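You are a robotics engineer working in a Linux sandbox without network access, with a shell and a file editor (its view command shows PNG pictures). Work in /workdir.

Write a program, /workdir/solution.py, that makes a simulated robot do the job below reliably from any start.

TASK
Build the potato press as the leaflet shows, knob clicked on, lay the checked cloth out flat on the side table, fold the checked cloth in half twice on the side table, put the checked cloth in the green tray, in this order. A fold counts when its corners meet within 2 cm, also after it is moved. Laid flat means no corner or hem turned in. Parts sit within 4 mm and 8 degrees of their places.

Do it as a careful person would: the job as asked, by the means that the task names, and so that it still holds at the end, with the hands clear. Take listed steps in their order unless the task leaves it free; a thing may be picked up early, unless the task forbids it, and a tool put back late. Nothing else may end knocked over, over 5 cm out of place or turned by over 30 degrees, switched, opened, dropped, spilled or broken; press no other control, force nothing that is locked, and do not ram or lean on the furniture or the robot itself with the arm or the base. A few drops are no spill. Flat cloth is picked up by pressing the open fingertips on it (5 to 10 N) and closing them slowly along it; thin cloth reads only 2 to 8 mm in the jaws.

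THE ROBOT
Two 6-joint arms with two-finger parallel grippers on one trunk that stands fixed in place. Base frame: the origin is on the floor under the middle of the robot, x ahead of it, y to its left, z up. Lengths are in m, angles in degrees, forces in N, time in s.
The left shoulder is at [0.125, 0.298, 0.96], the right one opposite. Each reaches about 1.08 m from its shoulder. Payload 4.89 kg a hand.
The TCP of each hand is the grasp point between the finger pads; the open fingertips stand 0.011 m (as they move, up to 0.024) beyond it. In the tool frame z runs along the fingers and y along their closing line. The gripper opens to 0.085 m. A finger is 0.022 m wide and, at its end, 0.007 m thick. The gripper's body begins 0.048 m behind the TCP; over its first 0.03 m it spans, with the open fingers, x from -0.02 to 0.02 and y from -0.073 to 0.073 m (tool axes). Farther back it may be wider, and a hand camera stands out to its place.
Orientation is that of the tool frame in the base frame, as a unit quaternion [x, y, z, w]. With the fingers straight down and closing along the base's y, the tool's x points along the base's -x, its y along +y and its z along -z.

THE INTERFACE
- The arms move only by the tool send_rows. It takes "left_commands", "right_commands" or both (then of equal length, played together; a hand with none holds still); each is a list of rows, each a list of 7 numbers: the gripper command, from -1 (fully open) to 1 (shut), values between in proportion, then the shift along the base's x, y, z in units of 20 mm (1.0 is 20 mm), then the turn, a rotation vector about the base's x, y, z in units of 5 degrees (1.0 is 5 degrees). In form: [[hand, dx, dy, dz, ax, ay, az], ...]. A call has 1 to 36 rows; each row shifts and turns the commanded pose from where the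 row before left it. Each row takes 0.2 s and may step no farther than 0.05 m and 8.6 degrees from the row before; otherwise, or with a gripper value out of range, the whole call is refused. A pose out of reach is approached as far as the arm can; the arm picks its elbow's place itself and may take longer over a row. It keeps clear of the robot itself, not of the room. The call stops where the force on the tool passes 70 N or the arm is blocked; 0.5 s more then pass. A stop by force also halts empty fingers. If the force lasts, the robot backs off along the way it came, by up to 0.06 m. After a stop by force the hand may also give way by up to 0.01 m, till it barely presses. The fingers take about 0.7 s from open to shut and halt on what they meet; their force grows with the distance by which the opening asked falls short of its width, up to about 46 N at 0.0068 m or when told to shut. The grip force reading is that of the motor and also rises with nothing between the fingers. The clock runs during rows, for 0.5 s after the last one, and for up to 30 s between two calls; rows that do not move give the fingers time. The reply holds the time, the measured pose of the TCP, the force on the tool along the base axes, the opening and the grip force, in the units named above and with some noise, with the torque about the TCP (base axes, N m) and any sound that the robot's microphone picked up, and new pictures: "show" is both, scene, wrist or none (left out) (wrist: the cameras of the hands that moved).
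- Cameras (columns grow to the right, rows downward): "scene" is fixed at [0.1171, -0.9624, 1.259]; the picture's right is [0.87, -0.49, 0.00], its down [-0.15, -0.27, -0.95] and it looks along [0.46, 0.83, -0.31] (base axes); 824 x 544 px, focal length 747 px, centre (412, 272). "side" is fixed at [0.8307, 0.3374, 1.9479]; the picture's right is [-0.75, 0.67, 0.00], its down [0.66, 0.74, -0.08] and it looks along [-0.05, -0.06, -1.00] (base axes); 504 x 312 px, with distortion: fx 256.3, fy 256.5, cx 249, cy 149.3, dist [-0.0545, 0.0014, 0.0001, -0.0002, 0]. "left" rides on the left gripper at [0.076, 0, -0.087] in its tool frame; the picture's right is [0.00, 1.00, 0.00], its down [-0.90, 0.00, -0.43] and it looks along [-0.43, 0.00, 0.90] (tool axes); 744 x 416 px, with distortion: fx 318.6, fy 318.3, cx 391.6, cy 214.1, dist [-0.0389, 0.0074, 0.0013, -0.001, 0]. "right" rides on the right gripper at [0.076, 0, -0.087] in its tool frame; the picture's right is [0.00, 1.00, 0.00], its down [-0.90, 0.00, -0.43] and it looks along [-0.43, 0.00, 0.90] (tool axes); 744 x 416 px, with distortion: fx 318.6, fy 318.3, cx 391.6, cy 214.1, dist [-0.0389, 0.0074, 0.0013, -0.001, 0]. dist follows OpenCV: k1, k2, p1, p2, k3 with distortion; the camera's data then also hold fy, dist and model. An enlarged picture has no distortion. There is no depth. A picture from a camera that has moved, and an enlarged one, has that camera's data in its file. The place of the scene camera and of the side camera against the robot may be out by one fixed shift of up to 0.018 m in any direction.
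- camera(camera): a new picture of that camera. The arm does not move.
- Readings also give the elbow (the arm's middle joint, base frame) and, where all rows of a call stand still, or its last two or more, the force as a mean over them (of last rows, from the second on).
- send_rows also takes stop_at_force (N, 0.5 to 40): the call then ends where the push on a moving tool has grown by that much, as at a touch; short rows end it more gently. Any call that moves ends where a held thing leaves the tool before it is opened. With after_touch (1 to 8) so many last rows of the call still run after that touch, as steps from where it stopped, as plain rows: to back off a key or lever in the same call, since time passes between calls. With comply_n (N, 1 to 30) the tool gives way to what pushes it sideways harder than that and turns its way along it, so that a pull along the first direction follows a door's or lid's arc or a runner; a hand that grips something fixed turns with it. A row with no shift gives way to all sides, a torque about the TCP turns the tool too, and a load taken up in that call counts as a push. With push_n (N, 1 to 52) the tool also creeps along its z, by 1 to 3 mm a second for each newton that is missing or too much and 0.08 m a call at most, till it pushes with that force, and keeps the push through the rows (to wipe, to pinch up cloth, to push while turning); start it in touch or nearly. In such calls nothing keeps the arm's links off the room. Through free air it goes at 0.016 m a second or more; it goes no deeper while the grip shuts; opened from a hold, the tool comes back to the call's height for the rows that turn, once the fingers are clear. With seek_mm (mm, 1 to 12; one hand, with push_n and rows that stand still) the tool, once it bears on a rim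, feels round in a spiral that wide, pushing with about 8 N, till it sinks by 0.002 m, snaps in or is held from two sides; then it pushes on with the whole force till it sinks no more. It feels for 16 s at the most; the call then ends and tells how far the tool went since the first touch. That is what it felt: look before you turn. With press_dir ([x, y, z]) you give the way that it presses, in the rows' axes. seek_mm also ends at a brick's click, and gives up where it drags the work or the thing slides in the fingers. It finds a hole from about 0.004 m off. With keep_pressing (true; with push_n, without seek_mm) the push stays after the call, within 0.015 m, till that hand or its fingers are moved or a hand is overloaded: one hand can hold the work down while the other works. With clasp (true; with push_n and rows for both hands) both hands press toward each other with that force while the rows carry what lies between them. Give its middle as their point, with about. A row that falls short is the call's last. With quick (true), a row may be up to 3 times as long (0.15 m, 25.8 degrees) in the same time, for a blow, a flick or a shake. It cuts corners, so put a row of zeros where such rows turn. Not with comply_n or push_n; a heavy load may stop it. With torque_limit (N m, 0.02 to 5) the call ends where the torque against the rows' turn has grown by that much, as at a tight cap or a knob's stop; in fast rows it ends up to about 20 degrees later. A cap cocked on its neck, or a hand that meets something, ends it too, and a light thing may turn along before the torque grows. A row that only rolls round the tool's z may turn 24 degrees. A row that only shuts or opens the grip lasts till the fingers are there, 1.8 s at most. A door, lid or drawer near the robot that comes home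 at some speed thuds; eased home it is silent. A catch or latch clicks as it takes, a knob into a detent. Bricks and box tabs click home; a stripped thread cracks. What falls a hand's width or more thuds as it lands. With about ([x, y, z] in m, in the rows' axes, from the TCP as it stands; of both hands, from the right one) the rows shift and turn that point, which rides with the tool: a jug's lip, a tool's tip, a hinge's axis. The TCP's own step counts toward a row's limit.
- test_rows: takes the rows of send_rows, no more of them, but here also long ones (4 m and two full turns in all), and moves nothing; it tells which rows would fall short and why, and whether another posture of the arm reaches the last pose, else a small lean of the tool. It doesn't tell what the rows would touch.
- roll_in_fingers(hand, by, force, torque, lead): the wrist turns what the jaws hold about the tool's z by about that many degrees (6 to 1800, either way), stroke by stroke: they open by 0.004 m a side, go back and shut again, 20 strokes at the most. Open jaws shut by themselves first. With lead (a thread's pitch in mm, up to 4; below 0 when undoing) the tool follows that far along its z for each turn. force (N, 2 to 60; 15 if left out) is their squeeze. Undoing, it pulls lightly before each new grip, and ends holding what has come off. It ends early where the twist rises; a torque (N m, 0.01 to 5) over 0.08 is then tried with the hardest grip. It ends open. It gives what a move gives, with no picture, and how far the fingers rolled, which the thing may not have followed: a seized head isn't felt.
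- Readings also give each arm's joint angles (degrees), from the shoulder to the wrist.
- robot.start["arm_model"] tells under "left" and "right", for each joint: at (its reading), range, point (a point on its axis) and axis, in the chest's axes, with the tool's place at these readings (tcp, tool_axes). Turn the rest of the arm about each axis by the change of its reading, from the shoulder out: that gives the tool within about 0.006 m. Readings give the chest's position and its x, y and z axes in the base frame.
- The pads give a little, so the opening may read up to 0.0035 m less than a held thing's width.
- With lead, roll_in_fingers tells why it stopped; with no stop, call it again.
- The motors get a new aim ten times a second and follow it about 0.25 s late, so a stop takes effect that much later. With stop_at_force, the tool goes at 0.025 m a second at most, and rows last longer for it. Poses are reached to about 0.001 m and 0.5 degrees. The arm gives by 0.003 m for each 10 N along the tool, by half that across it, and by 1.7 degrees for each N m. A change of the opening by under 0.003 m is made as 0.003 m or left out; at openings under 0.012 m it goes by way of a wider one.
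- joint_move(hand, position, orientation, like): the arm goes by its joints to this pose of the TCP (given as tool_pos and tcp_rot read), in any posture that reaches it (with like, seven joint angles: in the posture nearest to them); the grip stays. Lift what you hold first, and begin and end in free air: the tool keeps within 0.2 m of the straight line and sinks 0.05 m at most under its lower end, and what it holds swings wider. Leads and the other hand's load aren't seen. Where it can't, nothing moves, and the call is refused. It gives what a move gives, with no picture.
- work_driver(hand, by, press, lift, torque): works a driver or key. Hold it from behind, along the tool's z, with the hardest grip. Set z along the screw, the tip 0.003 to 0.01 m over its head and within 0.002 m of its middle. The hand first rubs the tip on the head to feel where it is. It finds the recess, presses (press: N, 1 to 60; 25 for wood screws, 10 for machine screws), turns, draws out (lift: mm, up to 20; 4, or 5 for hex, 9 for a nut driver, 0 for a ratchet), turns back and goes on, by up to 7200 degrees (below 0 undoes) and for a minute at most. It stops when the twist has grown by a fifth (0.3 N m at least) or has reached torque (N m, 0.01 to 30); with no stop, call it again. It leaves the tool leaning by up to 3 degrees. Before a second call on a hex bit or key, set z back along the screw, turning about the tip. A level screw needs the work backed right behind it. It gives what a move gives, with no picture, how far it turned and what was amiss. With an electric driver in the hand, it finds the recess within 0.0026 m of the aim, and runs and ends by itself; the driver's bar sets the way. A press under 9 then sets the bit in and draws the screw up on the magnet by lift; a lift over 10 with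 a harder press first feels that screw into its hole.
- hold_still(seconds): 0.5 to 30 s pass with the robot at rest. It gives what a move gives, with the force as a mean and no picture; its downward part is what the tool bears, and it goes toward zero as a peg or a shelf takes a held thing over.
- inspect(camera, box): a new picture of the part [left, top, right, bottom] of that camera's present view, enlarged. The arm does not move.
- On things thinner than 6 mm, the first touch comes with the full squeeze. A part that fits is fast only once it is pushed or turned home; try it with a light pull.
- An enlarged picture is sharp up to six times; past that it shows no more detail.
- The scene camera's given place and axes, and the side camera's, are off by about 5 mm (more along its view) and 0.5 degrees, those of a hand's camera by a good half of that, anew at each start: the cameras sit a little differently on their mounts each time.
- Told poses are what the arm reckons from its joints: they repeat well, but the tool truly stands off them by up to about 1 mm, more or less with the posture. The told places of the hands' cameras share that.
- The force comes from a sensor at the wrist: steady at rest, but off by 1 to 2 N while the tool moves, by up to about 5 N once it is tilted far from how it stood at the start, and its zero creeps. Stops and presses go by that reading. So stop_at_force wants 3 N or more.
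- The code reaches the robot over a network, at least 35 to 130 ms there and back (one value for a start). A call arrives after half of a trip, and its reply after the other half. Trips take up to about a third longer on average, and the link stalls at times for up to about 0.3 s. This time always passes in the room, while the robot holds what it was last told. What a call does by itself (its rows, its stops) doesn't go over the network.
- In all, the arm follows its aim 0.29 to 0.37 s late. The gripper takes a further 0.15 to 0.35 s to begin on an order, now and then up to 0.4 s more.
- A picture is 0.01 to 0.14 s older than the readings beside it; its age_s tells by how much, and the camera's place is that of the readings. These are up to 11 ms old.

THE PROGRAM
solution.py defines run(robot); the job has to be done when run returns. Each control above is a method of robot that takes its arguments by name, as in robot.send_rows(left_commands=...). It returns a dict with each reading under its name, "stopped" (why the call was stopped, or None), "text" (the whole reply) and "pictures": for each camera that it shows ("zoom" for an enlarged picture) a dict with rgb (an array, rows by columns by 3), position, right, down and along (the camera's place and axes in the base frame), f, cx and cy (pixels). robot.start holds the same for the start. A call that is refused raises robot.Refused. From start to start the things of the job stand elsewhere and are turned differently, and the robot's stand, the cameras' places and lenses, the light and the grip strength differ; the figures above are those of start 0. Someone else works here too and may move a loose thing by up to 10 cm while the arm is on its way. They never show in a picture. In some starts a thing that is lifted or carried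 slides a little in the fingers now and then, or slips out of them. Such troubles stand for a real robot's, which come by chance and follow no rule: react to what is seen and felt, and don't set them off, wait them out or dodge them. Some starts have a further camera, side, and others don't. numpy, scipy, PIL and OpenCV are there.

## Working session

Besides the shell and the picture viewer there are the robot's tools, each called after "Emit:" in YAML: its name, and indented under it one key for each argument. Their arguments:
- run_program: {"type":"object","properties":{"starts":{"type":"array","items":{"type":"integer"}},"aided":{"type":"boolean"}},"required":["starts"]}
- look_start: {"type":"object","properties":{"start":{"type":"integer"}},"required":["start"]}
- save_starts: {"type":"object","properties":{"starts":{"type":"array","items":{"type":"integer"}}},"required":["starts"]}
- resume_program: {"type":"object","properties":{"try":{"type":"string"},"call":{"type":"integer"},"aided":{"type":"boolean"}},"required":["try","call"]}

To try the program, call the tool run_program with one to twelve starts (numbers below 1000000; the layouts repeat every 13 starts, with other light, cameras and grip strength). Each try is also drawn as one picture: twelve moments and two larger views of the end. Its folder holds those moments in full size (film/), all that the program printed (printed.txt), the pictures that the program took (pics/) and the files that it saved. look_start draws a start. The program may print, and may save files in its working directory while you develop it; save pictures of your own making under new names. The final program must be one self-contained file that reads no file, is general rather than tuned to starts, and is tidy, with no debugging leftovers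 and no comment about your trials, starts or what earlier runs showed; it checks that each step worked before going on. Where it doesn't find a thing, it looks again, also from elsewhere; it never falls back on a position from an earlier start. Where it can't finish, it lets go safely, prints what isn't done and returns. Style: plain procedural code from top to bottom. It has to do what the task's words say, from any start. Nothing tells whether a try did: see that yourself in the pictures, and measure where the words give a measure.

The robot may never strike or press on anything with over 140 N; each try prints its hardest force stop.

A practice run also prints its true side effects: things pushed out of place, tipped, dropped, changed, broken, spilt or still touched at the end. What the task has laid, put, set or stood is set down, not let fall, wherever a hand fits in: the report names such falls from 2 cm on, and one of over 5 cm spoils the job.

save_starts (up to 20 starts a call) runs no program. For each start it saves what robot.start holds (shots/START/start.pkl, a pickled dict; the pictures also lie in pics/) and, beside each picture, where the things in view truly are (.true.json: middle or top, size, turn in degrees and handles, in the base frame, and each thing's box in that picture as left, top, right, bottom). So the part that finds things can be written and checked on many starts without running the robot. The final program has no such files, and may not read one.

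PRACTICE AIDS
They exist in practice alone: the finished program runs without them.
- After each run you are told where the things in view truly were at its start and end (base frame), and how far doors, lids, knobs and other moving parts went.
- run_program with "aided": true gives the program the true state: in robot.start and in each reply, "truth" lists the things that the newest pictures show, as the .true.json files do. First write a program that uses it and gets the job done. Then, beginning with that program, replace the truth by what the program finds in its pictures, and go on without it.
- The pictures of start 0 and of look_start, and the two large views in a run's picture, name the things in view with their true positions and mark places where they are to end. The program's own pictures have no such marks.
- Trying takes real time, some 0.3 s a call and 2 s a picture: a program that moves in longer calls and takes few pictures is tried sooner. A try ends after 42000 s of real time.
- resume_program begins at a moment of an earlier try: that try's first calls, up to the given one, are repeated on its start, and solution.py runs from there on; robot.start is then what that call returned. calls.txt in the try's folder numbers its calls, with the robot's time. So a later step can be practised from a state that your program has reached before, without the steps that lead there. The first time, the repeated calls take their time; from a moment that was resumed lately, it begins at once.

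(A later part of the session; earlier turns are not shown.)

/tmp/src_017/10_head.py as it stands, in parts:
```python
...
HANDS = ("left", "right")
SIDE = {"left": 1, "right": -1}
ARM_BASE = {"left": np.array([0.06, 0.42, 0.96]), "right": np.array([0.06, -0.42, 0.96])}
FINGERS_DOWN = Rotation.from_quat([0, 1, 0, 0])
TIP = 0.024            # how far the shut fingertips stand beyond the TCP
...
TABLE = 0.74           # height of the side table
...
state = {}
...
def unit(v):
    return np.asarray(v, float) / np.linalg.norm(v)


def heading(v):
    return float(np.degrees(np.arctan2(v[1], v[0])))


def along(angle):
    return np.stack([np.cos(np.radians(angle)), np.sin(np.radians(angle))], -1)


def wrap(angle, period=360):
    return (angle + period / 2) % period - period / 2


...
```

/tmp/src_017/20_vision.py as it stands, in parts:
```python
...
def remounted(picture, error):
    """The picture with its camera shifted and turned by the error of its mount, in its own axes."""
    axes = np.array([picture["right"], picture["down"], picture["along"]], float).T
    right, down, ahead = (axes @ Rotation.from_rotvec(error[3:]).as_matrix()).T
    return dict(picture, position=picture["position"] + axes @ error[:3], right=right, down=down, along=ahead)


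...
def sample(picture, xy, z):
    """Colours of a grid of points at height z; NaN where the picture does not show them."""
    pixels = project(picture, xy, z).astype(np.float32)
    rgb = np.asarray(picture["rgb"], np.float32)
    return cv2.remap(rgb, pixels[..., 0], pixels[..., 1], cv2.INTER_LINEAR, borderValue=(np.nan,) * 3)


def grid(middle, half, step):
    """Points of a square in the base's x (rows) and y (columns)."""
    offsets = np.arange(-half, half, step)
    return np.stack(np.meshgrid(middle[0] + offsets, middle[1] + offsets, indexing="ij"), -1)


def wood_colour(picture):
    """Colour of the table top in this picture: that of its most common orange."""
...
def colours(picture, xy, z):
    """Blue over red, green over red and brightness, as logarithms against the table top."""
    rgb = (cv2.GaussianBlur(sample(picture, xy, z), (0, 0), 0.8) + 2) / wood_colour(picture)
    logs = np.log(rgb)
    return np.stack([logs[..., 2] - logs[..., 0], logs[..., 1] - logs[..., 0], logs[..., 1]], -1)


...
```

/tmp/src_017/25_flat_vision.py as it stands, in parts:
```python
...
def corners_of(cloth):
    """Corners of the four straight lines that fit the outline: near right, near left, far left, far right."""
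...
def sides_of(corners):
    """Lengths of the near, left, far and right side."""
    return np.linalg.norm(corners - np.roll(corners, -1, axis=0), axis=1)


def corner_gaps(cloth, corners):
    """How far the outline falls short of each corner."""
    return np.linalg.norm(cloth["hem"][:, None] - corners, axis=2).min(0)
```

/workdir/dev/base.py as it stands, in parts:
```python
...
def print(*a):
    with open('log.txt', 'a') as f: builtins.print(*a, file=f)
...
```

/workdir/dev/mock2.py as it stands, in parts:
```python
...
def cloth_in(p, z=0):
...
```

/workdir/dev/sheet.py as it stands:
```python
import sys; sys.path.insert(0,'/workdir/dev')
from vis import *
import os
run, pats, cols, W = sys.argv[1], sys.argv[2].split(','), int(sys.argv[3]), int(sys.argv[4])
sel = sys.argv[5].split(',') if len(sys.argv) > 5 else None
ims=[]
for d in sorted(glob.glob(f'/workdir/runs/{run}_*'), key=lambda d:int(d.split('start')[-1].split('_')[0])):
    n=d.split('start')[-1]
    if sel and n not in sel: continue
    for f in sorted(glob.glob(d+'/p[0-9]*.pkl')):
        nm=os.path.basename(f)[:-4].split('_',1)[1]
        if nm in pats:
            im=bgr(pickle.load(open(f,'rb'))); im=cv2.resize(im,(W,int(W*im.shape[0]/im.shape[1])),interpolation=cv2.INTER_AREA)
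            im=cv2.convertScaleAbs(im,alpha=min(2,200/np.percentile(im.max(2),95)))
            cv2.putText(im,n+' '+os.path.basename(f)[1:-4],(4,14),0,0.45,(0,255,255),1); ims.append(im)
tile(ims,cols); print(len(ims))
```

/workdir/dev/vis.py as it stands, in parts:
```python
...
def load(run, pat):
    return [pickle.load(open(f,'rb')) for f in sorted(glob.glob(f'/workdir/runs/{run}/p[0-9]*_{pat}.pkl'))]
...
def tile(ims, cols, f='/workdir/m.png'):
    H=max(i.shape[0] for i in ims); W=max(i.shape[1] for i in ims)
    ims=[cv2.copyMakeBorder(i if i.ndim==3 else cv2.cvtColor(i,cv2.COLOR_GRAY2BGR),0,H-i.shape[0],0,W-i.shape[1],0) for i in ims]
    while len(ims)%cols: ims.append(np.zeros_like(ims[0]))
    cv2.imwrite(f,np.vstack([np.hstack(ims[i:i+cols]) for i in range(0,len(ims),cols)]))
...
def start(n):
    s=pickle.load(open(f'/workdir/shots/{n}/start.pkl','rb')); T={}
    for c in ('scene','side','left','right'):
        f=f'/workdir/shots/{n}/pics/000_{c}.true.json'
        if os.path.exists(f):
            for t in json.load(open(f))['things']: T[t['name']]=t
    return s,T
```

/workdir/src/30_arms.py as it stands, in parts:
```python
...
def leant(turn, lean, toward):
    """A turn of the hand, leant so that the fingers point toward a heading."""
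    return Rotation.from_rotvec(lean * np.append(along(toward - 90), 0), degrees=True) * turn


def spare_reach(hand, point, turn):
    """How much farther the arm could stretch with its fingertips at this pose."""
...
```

```bash
cd /workdir && cat dev/mock2.py; ls shots | tr '\n' ' '; ls shots/1 shots/1/pics
```

```text
"""dry run of the whole program: kinematics only, perception patched"""
import sys, pickle, json, numpy as np, os, glob
sys.path.insert(0,'/workdir/dev')
from vis import start
exec(''.join(open(f).read() for f in sorted(glob.glob('/workdir/src/*.py'))))
def fz(hand, point, turn):
    fingers = turn.apply([0, 0, 1]); wrist = point - (0.242 + TIP) * fingers - ARM_BASE[hand]
    swing = heading(wrist) + SIDE[hand] * np.degrees(np.arcsin(0.134 / np.hypot(*wrist[:2])))
    e = wrist - 0.1 * unit(np.cross(fingers, np.append(along(swing + 90), 0))) + ARM_BASE[hand]
    return e[2] - TABLE if e[0] > 0.52 else 1
class Robot:
    class Refused(Exception): pass
    def __init__(s, n):
        s.start, s.T = start(n); s.r = dict(s.start, stopped=None, text='snap'); s.calls = 0; s.worst = {}
    def send_rows(s, left_commands=None, right_commands=None, **kw):
        r = s.r = dict(s.r, stopped=None); s.calls += 1
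        f = sys._getframe(1); who = []
        while f: who.append(f.f_code.co_name); f = f.f_back
        who = [w for w in who if w not in ('send', 'move', 'take_right', 'set_fingers') and w[0] != '<']
        if left_commands and right_commands: assert len(left_commands) == len(right_commands)
        for h, rows in (('left', left_commands), ('right', right_commands)):
            if not rows: continue
            assert 1 <= len(rows) <= 36; json.dumps(rows)
            p = np.array(r[h + '_tool_pos']); R = Rotation.from_quat(r[h + '_tcp_rot'])
            for w in rows:
                assert -1 <= w[0] <= 1 and np.linalg.norm(w[1:4]) * .02 <= .05 + 1e-9 and np.linalg.norm(w[4:]) * 5 <= 8.6, w
                p = p + np.array(w[1:4]) * .02; R = Rotation.from_rotvec(np.array(w[4:]) * 5, degrees=True) * R
                sl = spare_reach(h, p + R.apply([0, 0, TIP]), R); lean = np.degrees(np.arccos(min(1, -R.apply([0, 0, 1])[2])))
                k = (who[0], h[0]); o = s.worst.get(k, (1, 0, 1, 1)); s.worst[k] = (min(o[0], sl), max(o[1], lean), min(o[2], 0.816 - sl), min(o[3], fz(h, p + R.apply([0, 0, TIP]), R)))
            if who[0] == 'put_on' and 'stop_at_force' in kw and (s.__dict__.update(tg=not s.__dict__.get('tg', False)) or not s.tg): p[2] += 0.008; r['stopped'] = 'asked'
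            r[h + '_tool_pos'] = p.tolist(); r[h + '_tcp_rot'] = R.as_quat().tolist()
            held = PARTS[s.part]['width'] if 'build_press' in who else 0.005 if 'fold_again' in who else 0.004
            r[h + '_grip_width'] = max(held, (1 - rows[-1][0]) * .0425)
        r['clock'] += 0.5 + 0.2 * len(left_commands or right_commands)
        return r
    def camera(s, camera): return dict(s.r, pictures={camera: s.start['pictures'][camera]})
    def inspect(s, camera, box):
        assert box[0] < box[2] and box[1] < box[3], box; json.dumps(box)
        return dict(s.r, pictures={'zoom': s.start['pictures'][camera]})
NM=dict(beaker='press beaker',sieve='press sieve',plunger='press plunger',lid='guide lid',knob='press knob')
def spot(p, name, rise=0, near=None, avoid=()):
    if rise == 0 and name in PARTS and sys._getframe(1).f_locals.get('name') == name: R.part = name
    return np.array(R.T[NM.get(name, 'press beaker') if rise == 0 else 'press beaker']['centre'][:2]), 1
def outline(p, name, m, rise=0, search=0): return np.array(m), 1, None
def mount_error(v, m): return np.zeros(6), 0
def front_edge(p): return 0.594
def tray_in(p): t = R.T['cloth tray']; return np.array(t['top'][:2]), t['yaw']
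def poly(P):
    P = np.array(P); hem = np.concatenate([np.linspace(a, b, 300) for a, b in zip(P, np.roll(P, -1, 0))])
    return dict(hem=hem, cover=np.full(len(hem), .25), area=cv2.contourArea(P.astype(np.float32)), middle=P.mean(0))
def box(x, y, a, b): return poly([(x, y), (x, y + b), (x + a, y + b), (x + a, y)])
def cloth_in(p, z=0):
    f = sys._getframe(1); who = []
    while f: who.append(f.f_code.co_name); f = f.f_back
    s = state['tray side']
    if 'fold_once' in who: return box(0.615, s + 0.04, 0.34, 0.17)
    if 'fold_again' in who: return box(0.575, s + 0.055, 0.168, 0.17)
    if 'put_in_tray' in who: return box(*(state['tray'] - 0.085), 0.17, 0.17)
    R.looks += 1
    if R.looks <= 2:
        C = np.array(R.T['checked cloth']['own_corners'])[:, :2]
        if distance(C[0], C[3]) < 0.18: C[3] += 0.11 * along(70)
        return poly(C)
    return box(0.617, s + 0.022, 0.333, 0.333)
for n in (map(int, sys.argv[1:]) if sys.argv[1:] else range(13)):
    R = Robot(n); R.looks = 0; R.part = 'lid'; state.clear(); run(R)
    print(n, 'calls', R.calls, 't %.0f' % R.r['clock'], 'side %.3f' % state['tray side'], ' '.join('%s.%s:%d/%d/d%d/z%d' % (k[0], k[1], v[0] * 1000, v[1], v[2] * 1000, v[3] * 1000) for k, v in R.worst.items() if v[0] < 0.003 or v[2] < 0.335 or v[3] < 0.15))
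0 1 10 11 12 2 3 4 5 6 7 8 9 shots/1:
pics
start.pkl

shots/1/pics:
000_left.json
000_left.png
000_left.true.json
000_right.json
000_right.png
000_right.true.json
000_scene.json
000_scene.png
000_scene.true.json
000_side.json
000_side.png
000_side.true.json
```

```bash
cd /workdir && cat > /tmp/f.py <<'E'
import sys; sys.path.insert(0,'/workdir/dev')
from vis import start
import glob
exec(''.join(open(f).read() for f in sorted(glob.glob('/workdir/src/*.py'))))
def fz(hand, point, turn):
    fingers = turn.apply([0, 0, 1]); wrist = point - (0.242 + TIP) * fingers - ARM_BASE[hand]
    swing = heading(wrist) + SIDE[hand] * np.degrees(np.arcsin(0.134 / np.hypot(*wrist[:2])))
    e = wrist - 0.1 * unit(np.cross(fingers, np.append(along(swing + 90), 0))) + ARM_BASE[hand]
    return e[2] - TABLE
print(start(1)[1].get('green tray'))
for n in range(13):
    s,T=start(n); t=T['cloth tray']; c=np.array(t['top'][:2]); h=wrap(t['yaw'],90)
    out=[]
    for tw in (h, h-90*np.sign(h)):
        o=[]
        for ahead,z,lean in ((0.12,0.15,50),(0.12,0.15,70),(0.10,0.15,70),(-0.05,0.015,45)):
            r=[]
            for hand in HANDS:
                p=np.append(c+ahead*along(tw)+SIDE[hand]*0.06*along(tw+90),TABLE+z)
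                R=leant(Rotation.from_euler('z',tw-90*SIDE[hand],degrees=True)*FINGERS_DOWN,lean,tw)
                r.append(spare_reach(hand,p,R))
            o.append('%4d/%4d'%tuple(1000*np.array(r)))
        out.append('%4d: '%tw+' '.join(o))
    print('%2d'%n,c.round(3),' | '.join(out))
E
python /tmp/f.py
```

```text
{'name': 'green tray', 'centre': [0.868, -0.178, 0.752], 'size': [0.23, 0.23, 0.025], 'yaw': -65.0, 'tilt': 0, 'foot_top_z': [0.74, 0.765], 'box': [149, 265, 360, 417]}
 0 [ 0.909 -0.182]   32:  -43/  74  -51/  84  -43/ 103    4/ 221 |  -58:  -94/ 113  -85/ 106  -67/ 112   45/ 138
 1 [ 0.868 -0.178]   25:   -5/ 122  -13/ 134   -4/ 153   58/ 275 |  -65:  -65/ 144  -58/ 144  -41/ 146   65/ 144
 2 [ 0.865 -0.165]   19:    5/ 128    0/ 141   10/ 161   86/ 285 |  -71:  -62/ 134  -58/ 135  -42/ 132   56/ 112
 3 [ 0.848 -0.153]  -27:    6/ 169   20/ 167   40/ 180  163/ 270 |   63:  -15/  91  -30/  96  -39/ 110  -61/ 187
 4 [ 0.889 -0.061]   -7:   33/  92   43/  99   61/ 116  177/ 226 |   83:  -35/   0  -77/  10  -89/  19 -111/  58
 5 [ 0.894 -0.114]   -9:    1/ 107   11/ 114   29/ 132  145/ 242 |   81:  -68/  12 -111/  24 -123/  33 -145/  67
 6 [ 0.792 -0.116]   25:   92/ 180   84/ 192   93/ 213  155/ 336 |  -65:   33/ 187   40/ 189   56/ 186  163/ 167
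 7 [ 0.826 -0.07 ]  -14:   79/ 157   91/ 159  110/ 175  229/ 275 |   76:   25/  72   -9/  79  -21/  91  -43/ 150
 8 [ 0.858 -0.165]  -26:   -7/ 162    5/ 162   25/ 176  148/ 269 |   64:  -33/  83  -51/  88  -60/ 101  -82/ 174
 9 [ 0.839 -0.081]   -4:   68/ 145   76/ 153   94/ 171  205/ 283 |   86:  -18/  49  -67/  63  -81/  71 -105/  98
10 [ 0.891 -0.086]   -9:   18/ 100   28/ 107   47/ 124  163/ 233 |   81:  -47/   8  -88/  18 -100/  28 -122/  67
11 [ 0.838 -0.102]  -30:   39/ 160   53/ 155   73/ 167  197/ 246 |   60:   32/  90   27/  95   21/ 110   -1/ 202
12 [ 0.925 -0.111]   21:  -14/  53  -19/  66   -7/  86   73/ 210 |  -69:  -85/  59  -81/  60  -66/  58   28/  40
```

```bash
cd /workdir && cat >> /tmp/f.py <<'E'
print('clamp: d by (x, lean, toe)')
def P(hand,xy,z,lean,tw): return np.append(xy,TABLE+z), leant(Rotation.from_euler('z',tw-90*SIDE[hand],degrees=True)*FINGERS_DOWN,lean,tw)
for y in (0.13,0.18,0.225):
  for x in (0.565,0.59):
    print(y,x,[[int(1000*(0.816-spare_reach('left',*P('left',(x,y),0,lean,-toe)))) for lean in (55,65,72,80)] for toe in (0,15,30,45)])
print('tray')
for n in range(13):
    s,T=start(n); t=T['cloth tray']; c=np.array(t['top'][:2]); h=wrap(t['yaw']-10,90)+10
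    out=[]
    for toe,mis in ((15,0),(15,8),(30,0),(30,8)):
        tw=h-mis*(h>0); o=[]
        for ahead,z,lean in ((0.115,0.17,65),(0.05,0.13,55),(-0.055,0.015,45)):
            o.append('%4d'%(1000*spare_reach('left',*P('left',c+ahead*along(tw)+0.055*along(tw+90),z,lean,tw-toe))))
        out.append(''.join(o))
    print('%2d %4d'%(n,h),' | '.join(out),' right z', [int(1000*fz('right',*P('right',c+ahead*along(h)-0.055*along(h+90),z,lean,h))) for ahead,z,lean in ((0.115,0.17,65),(0.05,0.13,55),(-0.055,0.015,45))])
E
python /tmp/f.py | sed -n '/clamp/,$p'; grep -n -A22 'def to_tray\|def tray' dev/e10.py | cut -c1-220 | head -50
```

```text
clamp: d by (x, lean, toe)
0.13 0.565 [[355, 376, 399, 430], [329, 348, 368, 398], [315, 332, 353, 384], [313, 331, 355, 390]]
0.13 0.59 [[373, 393, 414, 444], [348, 365, 385, 413], [335, 352, 372, 401], [336, 353, 375, 409]]
0.18 0.565 [[325, 347, 370, 401], [302, 321, 343, 374], [290, 310, 333, 366], [291, 310, 335, 375]]
0.18 0.59 [[344, 364, 386, 416], [322, 340, 360, 390], [312, 330, 352, 384], [315, 333, 357, 395]]
0.225 0.565 [[301, 323, 347, 378], [280, 301, 324, 356], [272, 293, 318, 353], [274, 292, 318, 362]]
0.225 0.59 [[321, 341, 363, 394], [301, 321, 342, 373], [295, 314, 338, 372], [300, 317, 342, 384]]
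tray
 0   32   -6  17  38 |   -3  27  60 |   30  51  69 |   28  57  88  right z [194, 206, 141]
 1   25   31  60  89 |   33  68 109 |   65  92 118 |   60  94 134  right z [193, 203, 137]
 2   19   43  77 116 |   42  83 133 |   72 104 142 |   64 104 154  right z [192, 202, 134]
 3  -27   25  84 168 |   25  84 168 |    9  70 158 |    9  70 158  right z [196, 209, 145]
 4   -7   62 116 193 |   62 116 193 |   59 115 195 |   59 115 195  right z [193, 202, 136]
 5   -9   31  84 161 |   31  84 161 |   28  84 163 |   28  84 163  right z [192, 202, 135]
 6   25  130 159 187 |  131 167 208 |  164 191 216 |  159 194 233  right z [192, 202, 135]
 7  -14  106 162 242 |  106 162 242 |   98 157 240 |   98 157 240  right z [194, 205, 140]
 8  -26   12  70 154 |   12  70 154 |   -2  58 145 |   -2  58 145  right z [195, 208, 144]
 9   -4  101 153 224 |  101 153 224 |  104 157 231 |  104 157 231  right z [192, 202, 134]
10   -9   47 101 178 |   47 101 178 |   43  99 179 |   43  99 179  right z [193, 203, 136]
11  -30   54 114 199 |   54 114 199 |   34  96 185 |   34  96 185  right z [199, 214, 152]
12   21   23  59 102 |   22  64 118 |   50  84 126 |   41  83 136  right z [192, 201, 134]
```

```bash
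cd /workdir && python dev/sum.py 018 97,98,103,93,95 | cut -c1-700; python dev/sheet.py 018 findcloth-layflatZ 8 200 97,98,103
```

```text
93 <take:the plunger has moved> L0.29 tipw2.0 tipw1.5 L1.0:6,1,1,19 hemw2.4,0.0 <take_hem: fingers as it should be> L0.99:5,1,1,19 hemw2.4,1.2 L1.0:2,3,11,1 hemw2.4,2.0 L0.98:14,1,1,18 iron L0.99:9,1,1,13 foncw2.4,2.4 foldo[-2,1,1 -8,0,12] fagaw2.4,4.8 undon[-2,0,1 -9,-1,12] fagaw2.7 f2hang=50/47 f2laid=34/29 foldagain=35/29(25,20,20) clamp0=35/29 put_w3.2 clamp1=36/30 carry=46/42 intray=28/24 putintray=28/24(23,11,18)
95 L0.31 tipw2.3 tipw7.3 L0.46 tipw1.7 tipw0.0 tipw0.0 tipw2.3 L0.67 hemw2.0,2.3 L0.86 hemw1.7,2.6 L1.0:1,1,3,1 iron L1.0:1,1,3,1 foncw2.3,2.3 foldo[-5,3,2 4,-8,2] fagaw2.3,3.3 undon[-5,3,3 4,-5,2] fagaw2.3 undon[-3,5,2 3,-4,1] fagaw2.3 <fold_again: fingers as it should be>
97 L0.27 tipw2.0 draw L0.34 tipw2.4 tipw1.6 L0.78 hemw2.4,2.4 L0.91:1,3,6,1 hemw2.4,1.6 L1.0:3,1,1,21 hemw2.4,0.0 <take_hem: the held thing left t> L1.0:2,-8,1,21 hemw2.4,2.4 L0.91:1,3,4,1 hemw2.4,2.0 <take_hem: the held thing left t> L0.91:1,3,4,1 hemw2.4,2.4
98 L0.18 tipw0.0 tipw0.0 tipw3.3 draw L0.26 tipw1.9 tipw3.0 L0.47 <take_hem:rm fell short of its aim> L0.47 <take_hem:rm fell short of its aim> L0.47 <take_hem:rm fell short of its aim> L0.47 <take_hem:rm fell short of its aim> L0.47 <take_hem:rm fell short of its aim> L0.47 <take_hem:rm fell short of its aim>
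103 L0.19 tipw2.0 draw L0.22 tipw2.4 tipw0.0 tipw6.1 L0.26 tipw1.7 draw L0.33 tipw2.0 tipw3.1 L0.46 tipw1.7 tipw0.0 tipw0.0 tipw1.7 L0.44 tipw3.1 draw L0.43 tipw2.7 draw L0.43 tipw2.4 draw
24
```

View /workdir/m.png

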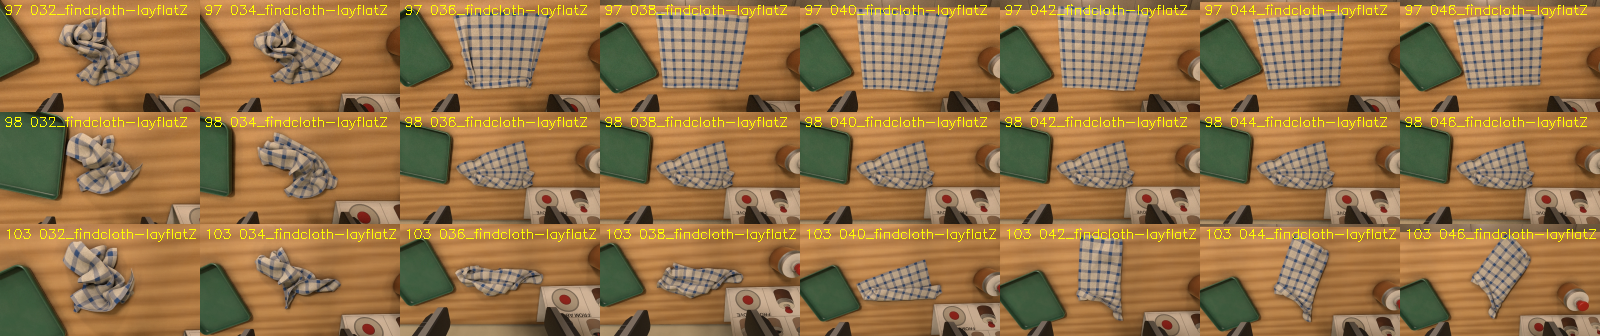

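```bash
cd /workdir && grep -A12 'pic 36 ' runs/018_start98/log.txt | cut -c1-260; echo; grep -B3 -A2 'FAIL take_hem' runs/018_start97/log.txt | cut -c1-200; grep 'corner_gaps' runs/018_start9[3-7]/log.txt | cut -c1-100
```

```text
  pic 36 findcloth-layflatZ call 150
CLOTH findcloth-layflatZ 0.47 [[899,152,17],[881,71,25],[769,363,1],[902,379,4]]
OK cloth_in [] 0.515
OK corners_of [] [[0.9334, 0.0862], [0.7087, 0.3778], [1.0002, 0.3849], [0.991, 0.2222]]
OK outmost_tip [] [0.7678, 0.3612]
OK outmost_tip [] [0.8878, 0.0612]
OK outmost_tip [] [0.8878, 0.0612]
OK outmost_tip [] [0.8878, 0.0612]
  256.7 #151 pinch/take_hem/lay_flat 15 l [784,354,859] F[-1,0,0] w35.9 r [855,53,860] F[-1,-1,0] w36.3  
FAIL pinch [] an arm fell short of its aim
FAIL take_hem [] an arm fell short of its aim
OK give_up_hold [] 
OK make_room [] 

  319.1 #177 set_fingers/gather/pinch 9 l [631,405,742] F[0,-1,7] w2.4 r [611,95,742] F[1,0,7] w0.0  
  320.1 #178 gather/pinch/take_hem 2 l [630,406,758] F[0,0,0] w2.4 r [610,95,757] F[0,0,0] w0.0 STOP stopped in row 2 (right hand): the held thing left the tool; the commanded pose is now the measured
FAIL pinch [] stopped in row 2 (right hand): the held thing left the tool; the commanded pose is now the measured one
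FAIL take_hem [] stopped in row 2 (right hand): the held thing left the tool; the commanded pose is now the measured one
  321.7 #179 set_fingers/release/give_up_hold 1 l [630,406,758] F[0,0,0] w40.4 r [610,95,758] F[0,0,0] w40.0  
  323.4 #180 release/give_up_hold/lay_flat 4 l [630,406,838] F[0,0,0] w40.4 r [610,95,837] F[0,0,0] w40.0  
--
  393.0 #207 set_fingers/gather/pinch 11 l [648,345,742] F[-2,0,6] w2.4 r [671,36,742] F[1,0,7] w6.8  
  394.0 #208 gather/pinch/take_hem 2 l [647,345,758] F[0,0,0] w2.4 r [669,35,758] F[0,0,-1] w2.0 STOP stopped in row 2 (right hand): the held thing left the tool; the commanded pose is now the measure
FAIL pinch [] stopped in row 2 (right hand): the held thing left the tool; the commanded pose is now the measured one
FAIL take_hem [] stopped in row 2 (right hand): the held thing left the tool; the commanded pose is now the measured one
  395.6 #209 set_fingers/release/give_up_hold 1 l [647,344,758] F[0,0,0] w40.4 r [670,36,758] F[0,0,0] w40.0  
  397.1 #210 release/give_up_hold/lay_flat 4 l [647,345,839] F[0,0,0] w40.4 r [669,36,838] F[0,0,0] w40.0  
runs/018_start93/log.txt:OK corner_gaps [] [0.0034, 0.0037, 0.0018, 0.002]
runs/018_start93/log.txt:OK corner_gaps [] [0.0036, 0.0037, 0.0013, 0.0014]
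runs/018_start94/log.txt:OK corner_gaps [] [0.002, 0.0046, 0.0035, 0.0026]
runs/018_start95/log.txt:OK corner_gaps [] [0.0039, 0.0036, 0.0084, 0.0007]
runs/018_start95/log.txt:OK corner_gaps [] [0.004, 0.0028, 0.0045, 0.0045]
runs/018_start96/log.txt:OK corner_gaps [] [0.0019, 0.0054, 0.003, 0.0018]
```

```bash
cd /workdir && python dev/sum.py 017 | cut -c1-420; python dev/sum.py 018 92,94,96,99,102 | cut -c1-330
```

```text
78 L0.28 L1.0:5,1,1,13 L1.0:4,10,7,1 f1lift=398/398 foldo[-15,17,8 -8,8,1] f2hang=36/31 f2laid=32/31 <fold_again:rm fell short of its aim>
80 <put_on: the held thing left t> <put_on: the held thing left t> L0.29 L0.85 L0.99:7,12,2,1 f1lift=402/402 foldo[-2,1,8 11,-7,2] f2hang=51/44 f2laid=52/52 <fold_again:rm fell short of its aim>
81 <take:the sieve has moved> L0.29 L0.85 L0.99:6,14,3,2 f1lift=401/401 foldo[-4,-1,8 -7,7,2] f2hang=46/38 f2laid=53/53 <fold_again:rm fell short of its aim>
82 <put_on: the held thing left t> L0.31 L0.58 <take_hem: fingers as it should be> L0.57 L0.66 L1.0:1,1,16,1 f1lift=398/398 foldo[-1,3,0 -2,13,0] f2hang=34/25 f2laid=39/39 <fold_again:rm fell short of its aim>
83 L0.28 L0.9 L0.91:8,3,3,1 L0.92:20,1,1,5 L0.91:8,3,2,1 L0.91:26,1,1,6 L0.92:8,2,3,1
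84 L0.27 L0.33 L0.72 L0.77 L0.95:1,1,1,16 L1.0:10,7,10,2 L1.0:1,1,1,19 f1lift=402/402 foldo[-6,1,1 7,-13,2] f2hang=40/37 f2laid=44/43 <fold_again:rm fell short of its aim>
85 L0.18 L0.25 L0.58 L0.99:1,11,2,13 f1lift=402/402 foldo[-5,2,2 -10,4,16] f2hang=72/72 f2laid=52/51 <fold_again:rm fell short of its aim>
86 L0.3 L1.0:1,1,1,18 L0.98:7,10,15,1 f1lift=392/392 foldo[-15,16,8 -8,7,1] f2hang=58/35 f2laid=67/67 <fold_again:rm fell short of its aim>
87 L0.31 <spread: the arm was blocked (> L0.64 <take_hem: the arm was blocked (> L0.64 <take_hem:rm fell short of its aim> L0.64 <take_hem:rm fell short of its aim> L0.64 <take_hem:rm fell short of its aim> L0.64 <take_hem:rm fell short of its aim> L0.64 <take_hem:rm fell short of its aim>
88 <put_on: the held thing left t> <take:ieve is not where it was> <take:ieve is not where it was> <take:ieve is not where it was> <take:ieve is not where it was>
89 L0.3 L0.38 L0.89 L0.99:1,12,4,1 f1lift=401/401 foldo[-5,0,0 -11,3,1] f2hang=55/36 f2laid=58/58 <fold_again:rm fell short of its aim>
90 <take:the sieve has moved> L0.19 L0.22 L0.25 L0.25 L0.25 <take_tips: the force on the tool> L0.24 <draw_leftward: the force on the tool> <take_tips: the force on the tool> L0.24 <draw_leftward: the force on the tool> <take_tips: the force on the tool>
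92 L0.32 tipw2.0 tipw2.0 L0.85 hemw2.4,2.4 L0.92:1,3,10,1 hemw2.4,1.5 L0.99:13,1,1,16 iron L1.0:6,1,1,16 foncw2.4,2.4 foldonceturned=342/342 fagaw2.4,3.6 undon[6,-3,2 4,3,1] fagaw2.4 undon[5,-3,2 7,1,1] fagaw2.4 <fold_again: fingers as it should be>
94 L0.29 tipw1.9 tipw2.7 L0.87 hemw1.5,2.3 L1.0:2,12,1,2 foncw2.3,2.3 foldo[2,-1,4 0,9,4] fagaw4.9,4.9 f2hang=27/27 f2laid=11/10 foldagain=11/10(9,8,9) clamp0=11/10 put_w4.2 clamp1=10/10 carry=50/48 intray=34/33 putintray=35/34(33,21,10)
96 L0.28 tipw2.0 tipw1.6 L0.88 hemw1.6,2.4 L0.98:1,15,6,2 foncw2.4,2.4 foldo[1,-1,3 -5,9,5] fagaw5.2,5.2 f2hang=28/27 f2laid=11/10 foldagain=11/10(9,6,6) clamp0=11/10 put_w4.0 clamp1=11/10 carry=44/41 intray=73/73 putintray=72/72(19,72,13)
99 L0.3 tipw2.3 tipw1.6 L0.86 hemw1.6,2.0 L0.99:3,10,16,1 foncw2.3,2.3 foldonceturned=339/339 fagaw2.0,3.6 undon[-13,19,4 -15,13,0] fagaw2.3 undon[-7,28,3 -12,9,1] fagaw4.0 f2hang=60/45 f2laid=60/60 foldagain=60/60(45,41,7) clamp0=60/60 put_w2.9 clamp1=60/60 carry=57/56 intray=44/44 putintray=48/48(48,30,9)
102 L0.3 tipw2.4 draw L0.39 tipw2.4 tipw2.0 L0.75 hemw1.6,2.4 L1.0:1,12,4,1 foncw2.4,2.4 foldo[3,2,1 -2,0,5] fagaw6.0,3.6 f2hang=26/26 f2laid=14/10 foldagain=15/10(8,8,11) clamp0=15/10 put_w4.4 clamp1=15/10 carry=25/24 intray=15/14 putintray=15/14(14,7,9)
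```

```bash
cd /workdir && sed -n '/pic 38 /,/pic 41 /p' runs/018_start97/log.txt | grep -v 'search\|park\|make_room\|outmost' | cut -c1-150; grep -h 'CLOTH findcloth-layflatZ \(1.0\|0.9[5-9]\)' runs/018_*/log.txt runs/017_*/log.txt | cut -c26-100
```

```text
  pic 38 findcloth-layflatZ call 156
CLOTH findcloth-layflatZ 0.91 [[615,52,1],[896,44,3],[902,378,6],[626,382,1]]
OK cloth_in [] 0.923
OK corners_of [] [[0.6111, 0.0545], [0.6224, 0.3867], [0.9249, 0.38], [0.9174, 0.0448]]
OK lies_square [] 0.0
  270.3 #157 pinch/take_hem/lay_flat 12 l [637,370,860] F[0,0,0] w36.4 r [627,67,860] F[0,0,0] w36.8  
  272.7 #158 pinch/take_hem/lay_flat 4 l [638,369,772] F[-1,0,0] w36.4 r [628,68,772] F[0,0,0] w36.8  
  274.7 #159 pinch/take_hem/lay_flat 6 l [638,369,745] F[0,0,0] w36.4 r [628,68,744] F[0,0,0] w36.8  
  278.7 #160 set_fingers/gather/pinch 9 l [639,369,742] F[0,-1,9] w2.4 r [628,69,742] F[2,1,7] w1.6  
  279.9 #161 gather/pinch/take_hem 2 l [638,370,758] F[0,-1,0] w2.4 r [627,68,758] F[0,1,0] w1.6  
OK pinch [] 
OK take_hem [] 
  283.1 #162 spread/lay_flat 12 l [538,356,1060] F[0,0,0] w2.4 r [537,96,1059] F[0,0,0] w1.6  
  285.4 #163 spread/lay_flat 7 l [536,381,1061] F[0,-3,0] w2.4 r [537,71,1059] F[0,3,-1] w1.6 STOP stopped in row 7 (left hand): the force on the tool
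  289.6 #164 spread/lay_flat 17 l [918,380,747] F[-1,-2,1] w2.4 r [917,72,749] F[0,2,0] w1.6  
  291.0 #165 set_fingers/spread/lay_flat 1 l [917,381,747] F[0,0,0] w25.2 r [917,71,748] F[1,0,0] w24.8  
  292.8 #166 spread/lay_flat 5 l [938,380,819] F[0,0,0] w25.2 r [938,72,819] F[0,0,-1] w24.8  
OK spread [] 
  pic 39 findcloth-layflat call 171
OK cloth_in [] 1.031
OK tray_in [] ([0.788, -0.11], 25.1)
  303.9 #172 find_cloth/lay_flat 2 l [682,242,1148] F[0,0,0] w85.2  
  pic 40 findcloth-layflatZ call 173
CLOTH findcloth-layflatZ 1.0 [[935,62,3],[599,80,1],[619,418,1],[938,391,21]]
OK cloth_in [] 1.022
OK corners_of [] [[0.595, 0.0809], [0.615, 0.4201], [0.9521, 0.3962], [0.9289, 0.0651]]
OK sides_of [] [0.3398, 0.3379, 0.3319, 0.3343]
OK lies_square [] 0.0
  307.5 #174 pinch/take_hem/lay_flat 12 l [631,405,861] F[0,0,0] w36.0 r [610,95,860] F[0,0,0] w36.0  
  309.1 #175 pinch/take_hem/lay_flat 4 l [630,406,771] F[0,0,0] w36.0 r [612,94,772] F[0,0,0] w36.0  
  311.0 #176 pinch/take_hem/lay_flat 6 l [630,405,745] F[0,0,0] w36.0 r [610,95,745] F[0,0,0] w36.0  
  319.1 #177 set_fingers/gather/pinch 9 l [631,405,742] F[0,-1,7] w2.4 r [611,95,742] F[1,0,7] w0.0  
  320.1 #178 gather/pinch/take_hem 2 l [630,406,758] F[0,0,0] w2.4 r [610,95,757] F[0,0,0] w0.0 STOP stopped in row 2 (right hand): the held thing lef
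FAIL pinch [] stopped in row 2 (right hand): the held thing left the tool; the commanded pose is now the measured one
FAIL take_hem [] stopped in row 2 (right hand): the held thing left the tool; the commanded pose is now the measured one
  321.7 #179 set_fingers/release/give_up_hold 1 l [630,406,758] F[0,0,0] w40.4 r [610,95,758] F[0,0,0] w40.0  
  323.4 #180 release/give_up_hold/lay_flat 4 l [630,406,838] F[0,0,0] w40.4 r [610,95,837] F[0,0,0] w40.0  
OK give_up_hold [] 
  pic 41 findcloth-layflat call 185
1.0 [[642,60,1],[972,101,12],[934,423,4],[609,388,1]]
0.99 [[941,-6,13],[616,6,1],[622,341,1],[934,320,16]]
1.0 [[949,-7,6],[616,6,1],[622,341,1],[946,323,16]]
1.0 [[943,4,6],[614,42,1],[648,375,1],[970,321,19]]
0.99 [[925,6,5],[595,44,1],[633,374,1],[949,327,19]]
1.0 [[594,31,2],[930,11,3],[949,343,11],[618,362,1]]
0.98 [[946,11,14],[616,10,1],[615,346,1],[937,341,18]]
0.99 [[953,11,9],[616,10,1],[615,346,1],[947,342,13]]
1.0 [[616,10,2],[947,18,12],[950,345,1],[615,342,2]]
1.0 [[952,100,1],[938,416,1],[607,404,3],[636,69,1]]
1.0 [[971,95,1],[944,421,1],[611,397,3],[643,64,1]]
0.98 [[614,34,1],[942,36,15],[947,366,6],[619,367,2]]
1.0 [[935,62,3],[599,80,1],[619,418,1],[938,391,21]]
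1.0 [[915,61,2],[584,86,-8],[604,418,1],[919,395,21]]
0.99 [[625,-4,3],[948,25,10],[932,344,16],[612,323,1]]
1.0 [[946,37,5],[619,93,1],[672,422,1],[999,356,13]]
1.0 [[601,-3,4],[926,-4,10],[947,319,7],[614,326,1]]
0.99 [[619,-9,7],[951,8,12],[945,331,2],[613,321,1]]
0.99 [[624,10,6],[953,30,14],[943,356,3],[611,342,2]]
1.0 [[615,96,1],[947,98,1],[936,422,16],[613,426,1]]
0.95 [[632,45,1],[611,347,1],[945,371,1],[959,73,16]]
1.0 [[959,60,10],[931,390,7],[596,362,10],[631,32,2]]
1.0 [[628,47,1],[609,382,1],[942,403,1],[951,75,19]]
0.99 [[627,77,1],[959,101,11],[944,429,2],[617,411,13]]
1.0 [[954,40,1],[627,77,1],[662,408,1],[986,356,18]]
0.98 [[619,-12,7],[937,2,10],[940,322,15],[614,316,1]]
0.99 [[623,63,1],[955,80,12],[944,408,4],[618,392,1]]
```

```bash
cd /workdir && cat > /tmp/g.py <<'E'
import sys,pickle,glob,os; sys.path.insert(0,'/workdir/dev')
exec(''.join(open(f).read() for f in sorted(glob.glob('/workdir/src/*.py'))))
run=sys.argv[1]
for tag in sys.argv[2].split(','):
  for f in sorted(glob.glob(f'/workdir/runs/{run}_*/p*findcloth-{tag}Z.pkl')):
    p=pickle.load(open(f,'rb')); state['edge']=p['edge']; q=remounted(p,p['mount']); c=cloth_in(q); k=corners_of(c)
    t=[t for t in p['truth'] or [] if t['name']=='checked cloth']
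    C=np.array(t[0]['own_corners']) if t else np.zeros((4,3))
    box=cv2.minAreaRect(c['hem'].astype(np.float32))[1]
    print(f.split('start')[1].split('/')[0],tag,'spread',int(1000*np.linalg.norm(C[:,None]-C,axis=2).max()),'sides',(1000*sides_of(k)).round().astype(int),'gaps',(1000*corner_gaps(c,k)).round().astype(int),'box',np.round(1000*np.array(box)),'fill %.3f'%(c['area']/box[0]/box[1]))
E
python /tmp/g.py 018 foldonce,foldagain,putintray; python dev/sheet.py 018 findcloth-foldagainZ,findcloth-putintrayZ 5 320 93,94,96,99,102
```

```text
102 foldonce spread 336 sides [172 338 167 342] gaps [ 1  7  3 14] box [346. 173.] fill 0.960
93 foldonce spread 340 sides [169 341 170 340] gaps [1 1 3 2] box [172. 344.] fill 0.985
94 foldonce spread 338 sides [171 342 168 342] gaps [0 4 2 2] box [346. 173.] fill 0.977
95 foldonce spread 339 sides [172 341 168 342] gaps [0 2 6 0] box [349. 173.] fill 0.973
96 foldonce spread 337 sides [171 340 168 342] gaps [1 4 4 2] box [346. 173.] fill 0.972
102 foldagain spread 15 sides [170 153 175 157] gaps [0 0 3 9] box [180. 158.] fill 0.947
93 foldagain spread 35 sides [168 161 176 154] gaps [ 0  0 11 10] box [180. 162.] fill 0.940
94 foldagain spread 11 sides [172 155 170 153] gaps [0 0 2 0] box [176. 157.] fill 0.969
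96 foldagain spread 11 sides [174 154 168 153] gaps [0 0 1 0] box [175. 158.] fill 0.963
99 foldagain spread 60 sides [186 157 169 163] gaps [ 0 14 18  5] box [190. 168.] fill 0.895
102 putintray spread 15 sides [136 222 245 123] gaps [ 9  4 46  7] box [220. 212.] fill 0.754
93 putintray spread 28 sides [196 178 197 185] gaps [ 6 16  4  3] box [197. 216.] fill 0.858
94 putintray spread 35 sides [151 210 228 144] gaps [ 2  5 48  6] box [216. 229.] fill 0.742
96 putintray spread 72 sides [ 96 264 269 165] gaps [ 1  6 72  1] box [219. 234.] fill 0.764
99 putintray spread 48 sides [133 150 207 164] gaps [21  1 14  7] box [214. 214.] fill 0.713
10
```

View /workdir/m.png

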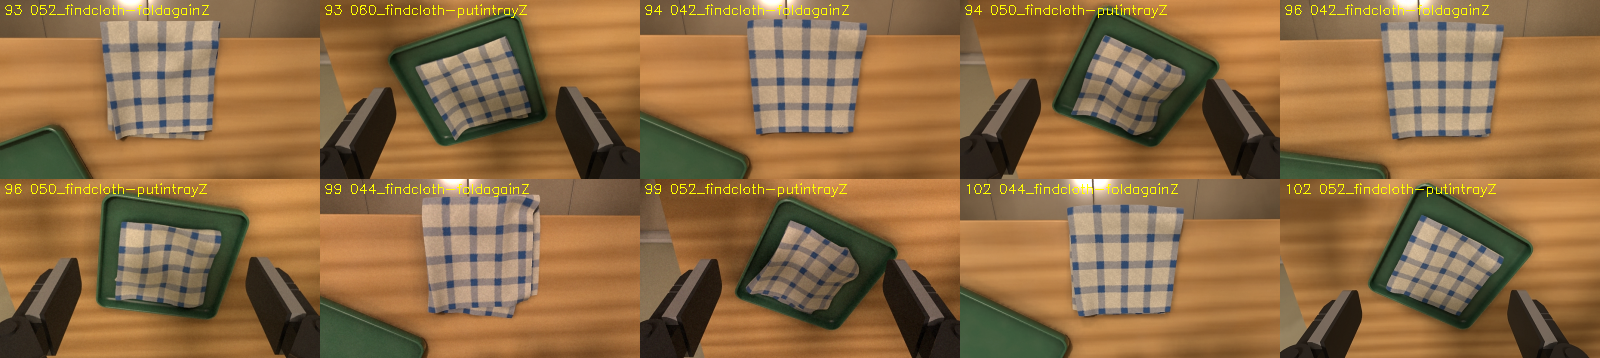

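```bash
cd /workdir && cat > /tmp/h.py <<'E'
import sys,pickle,glob,os; sys.path.insert(0,'/workdir/dev')
from vis import tile
exec(''.join(open(f).read() for f in sorted(glob.glob('/workdir/src/*.py'))))
ims=[]
for f in sorted(glob.glob(f'/workdir/runs/018_*/p*findcloth-putintrayZ.pkl')):
    p=pickle.load(open(f,'rb')); state['edge']=p['edge']; q=remounted(p,p['mount']); c=cloth_in(q)
    xy=grid(c['middle'],0.14,0.001); seen=np.nan_to_num(colours(q,xy,TABLE+.004))
    g=seen[...,1]-0.5*seen[...,0]
    im=np.nan_to_num(sample(q,xy,TABLE+.004))[...,::-1].astype(np.uint8).copy()
    for r,cc in ((c['hem']-xy[0,0])/.001).astype(int): 
        if 0<=r<280 and 0<=cc<280: im[r,cc]=(0,0,255)
    m=np.zeros_like(im); m[...,1]=255*(g>0.22); m[...,0]=255*(g>0.1); m[...,2]=255*(seen[...,0]>0.3)
    ims.append(np.vstack([im,m]))
    print(np.round(wood_colour(q)), 'centre g', np.percentile(g[110:170,110:170],[5,50,99]).round(2), 'tray g', np.percentile(g[g>0.15],[5,25,50,75]).round(2))
tile(ims,5)
E
python /tmp/h.py
```

```text
[144. 101.  55.] centre g [-0.13 -0.09 -0.08] tray g [0.19 0.22 0.23 0.27]
[127.  87.  46.] centre g [-0.14 -0.09 -0.06] tray g [0.18 0.21 0.24 0.28]
[134.  90.  47.] centre g [-0.15 -0.1  -0.06] tray g [0.18 0.21 0.23 0.28]
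[146. 101.  53.] centre g [-0.13 -0.08 -0.05] tray g [0.18 0.21 0.23 0.28]
[118.  78.  42.] centre g [-0.16 -0.1  -0.05] tray g [0.18 0.21 0.24 0.29]
```

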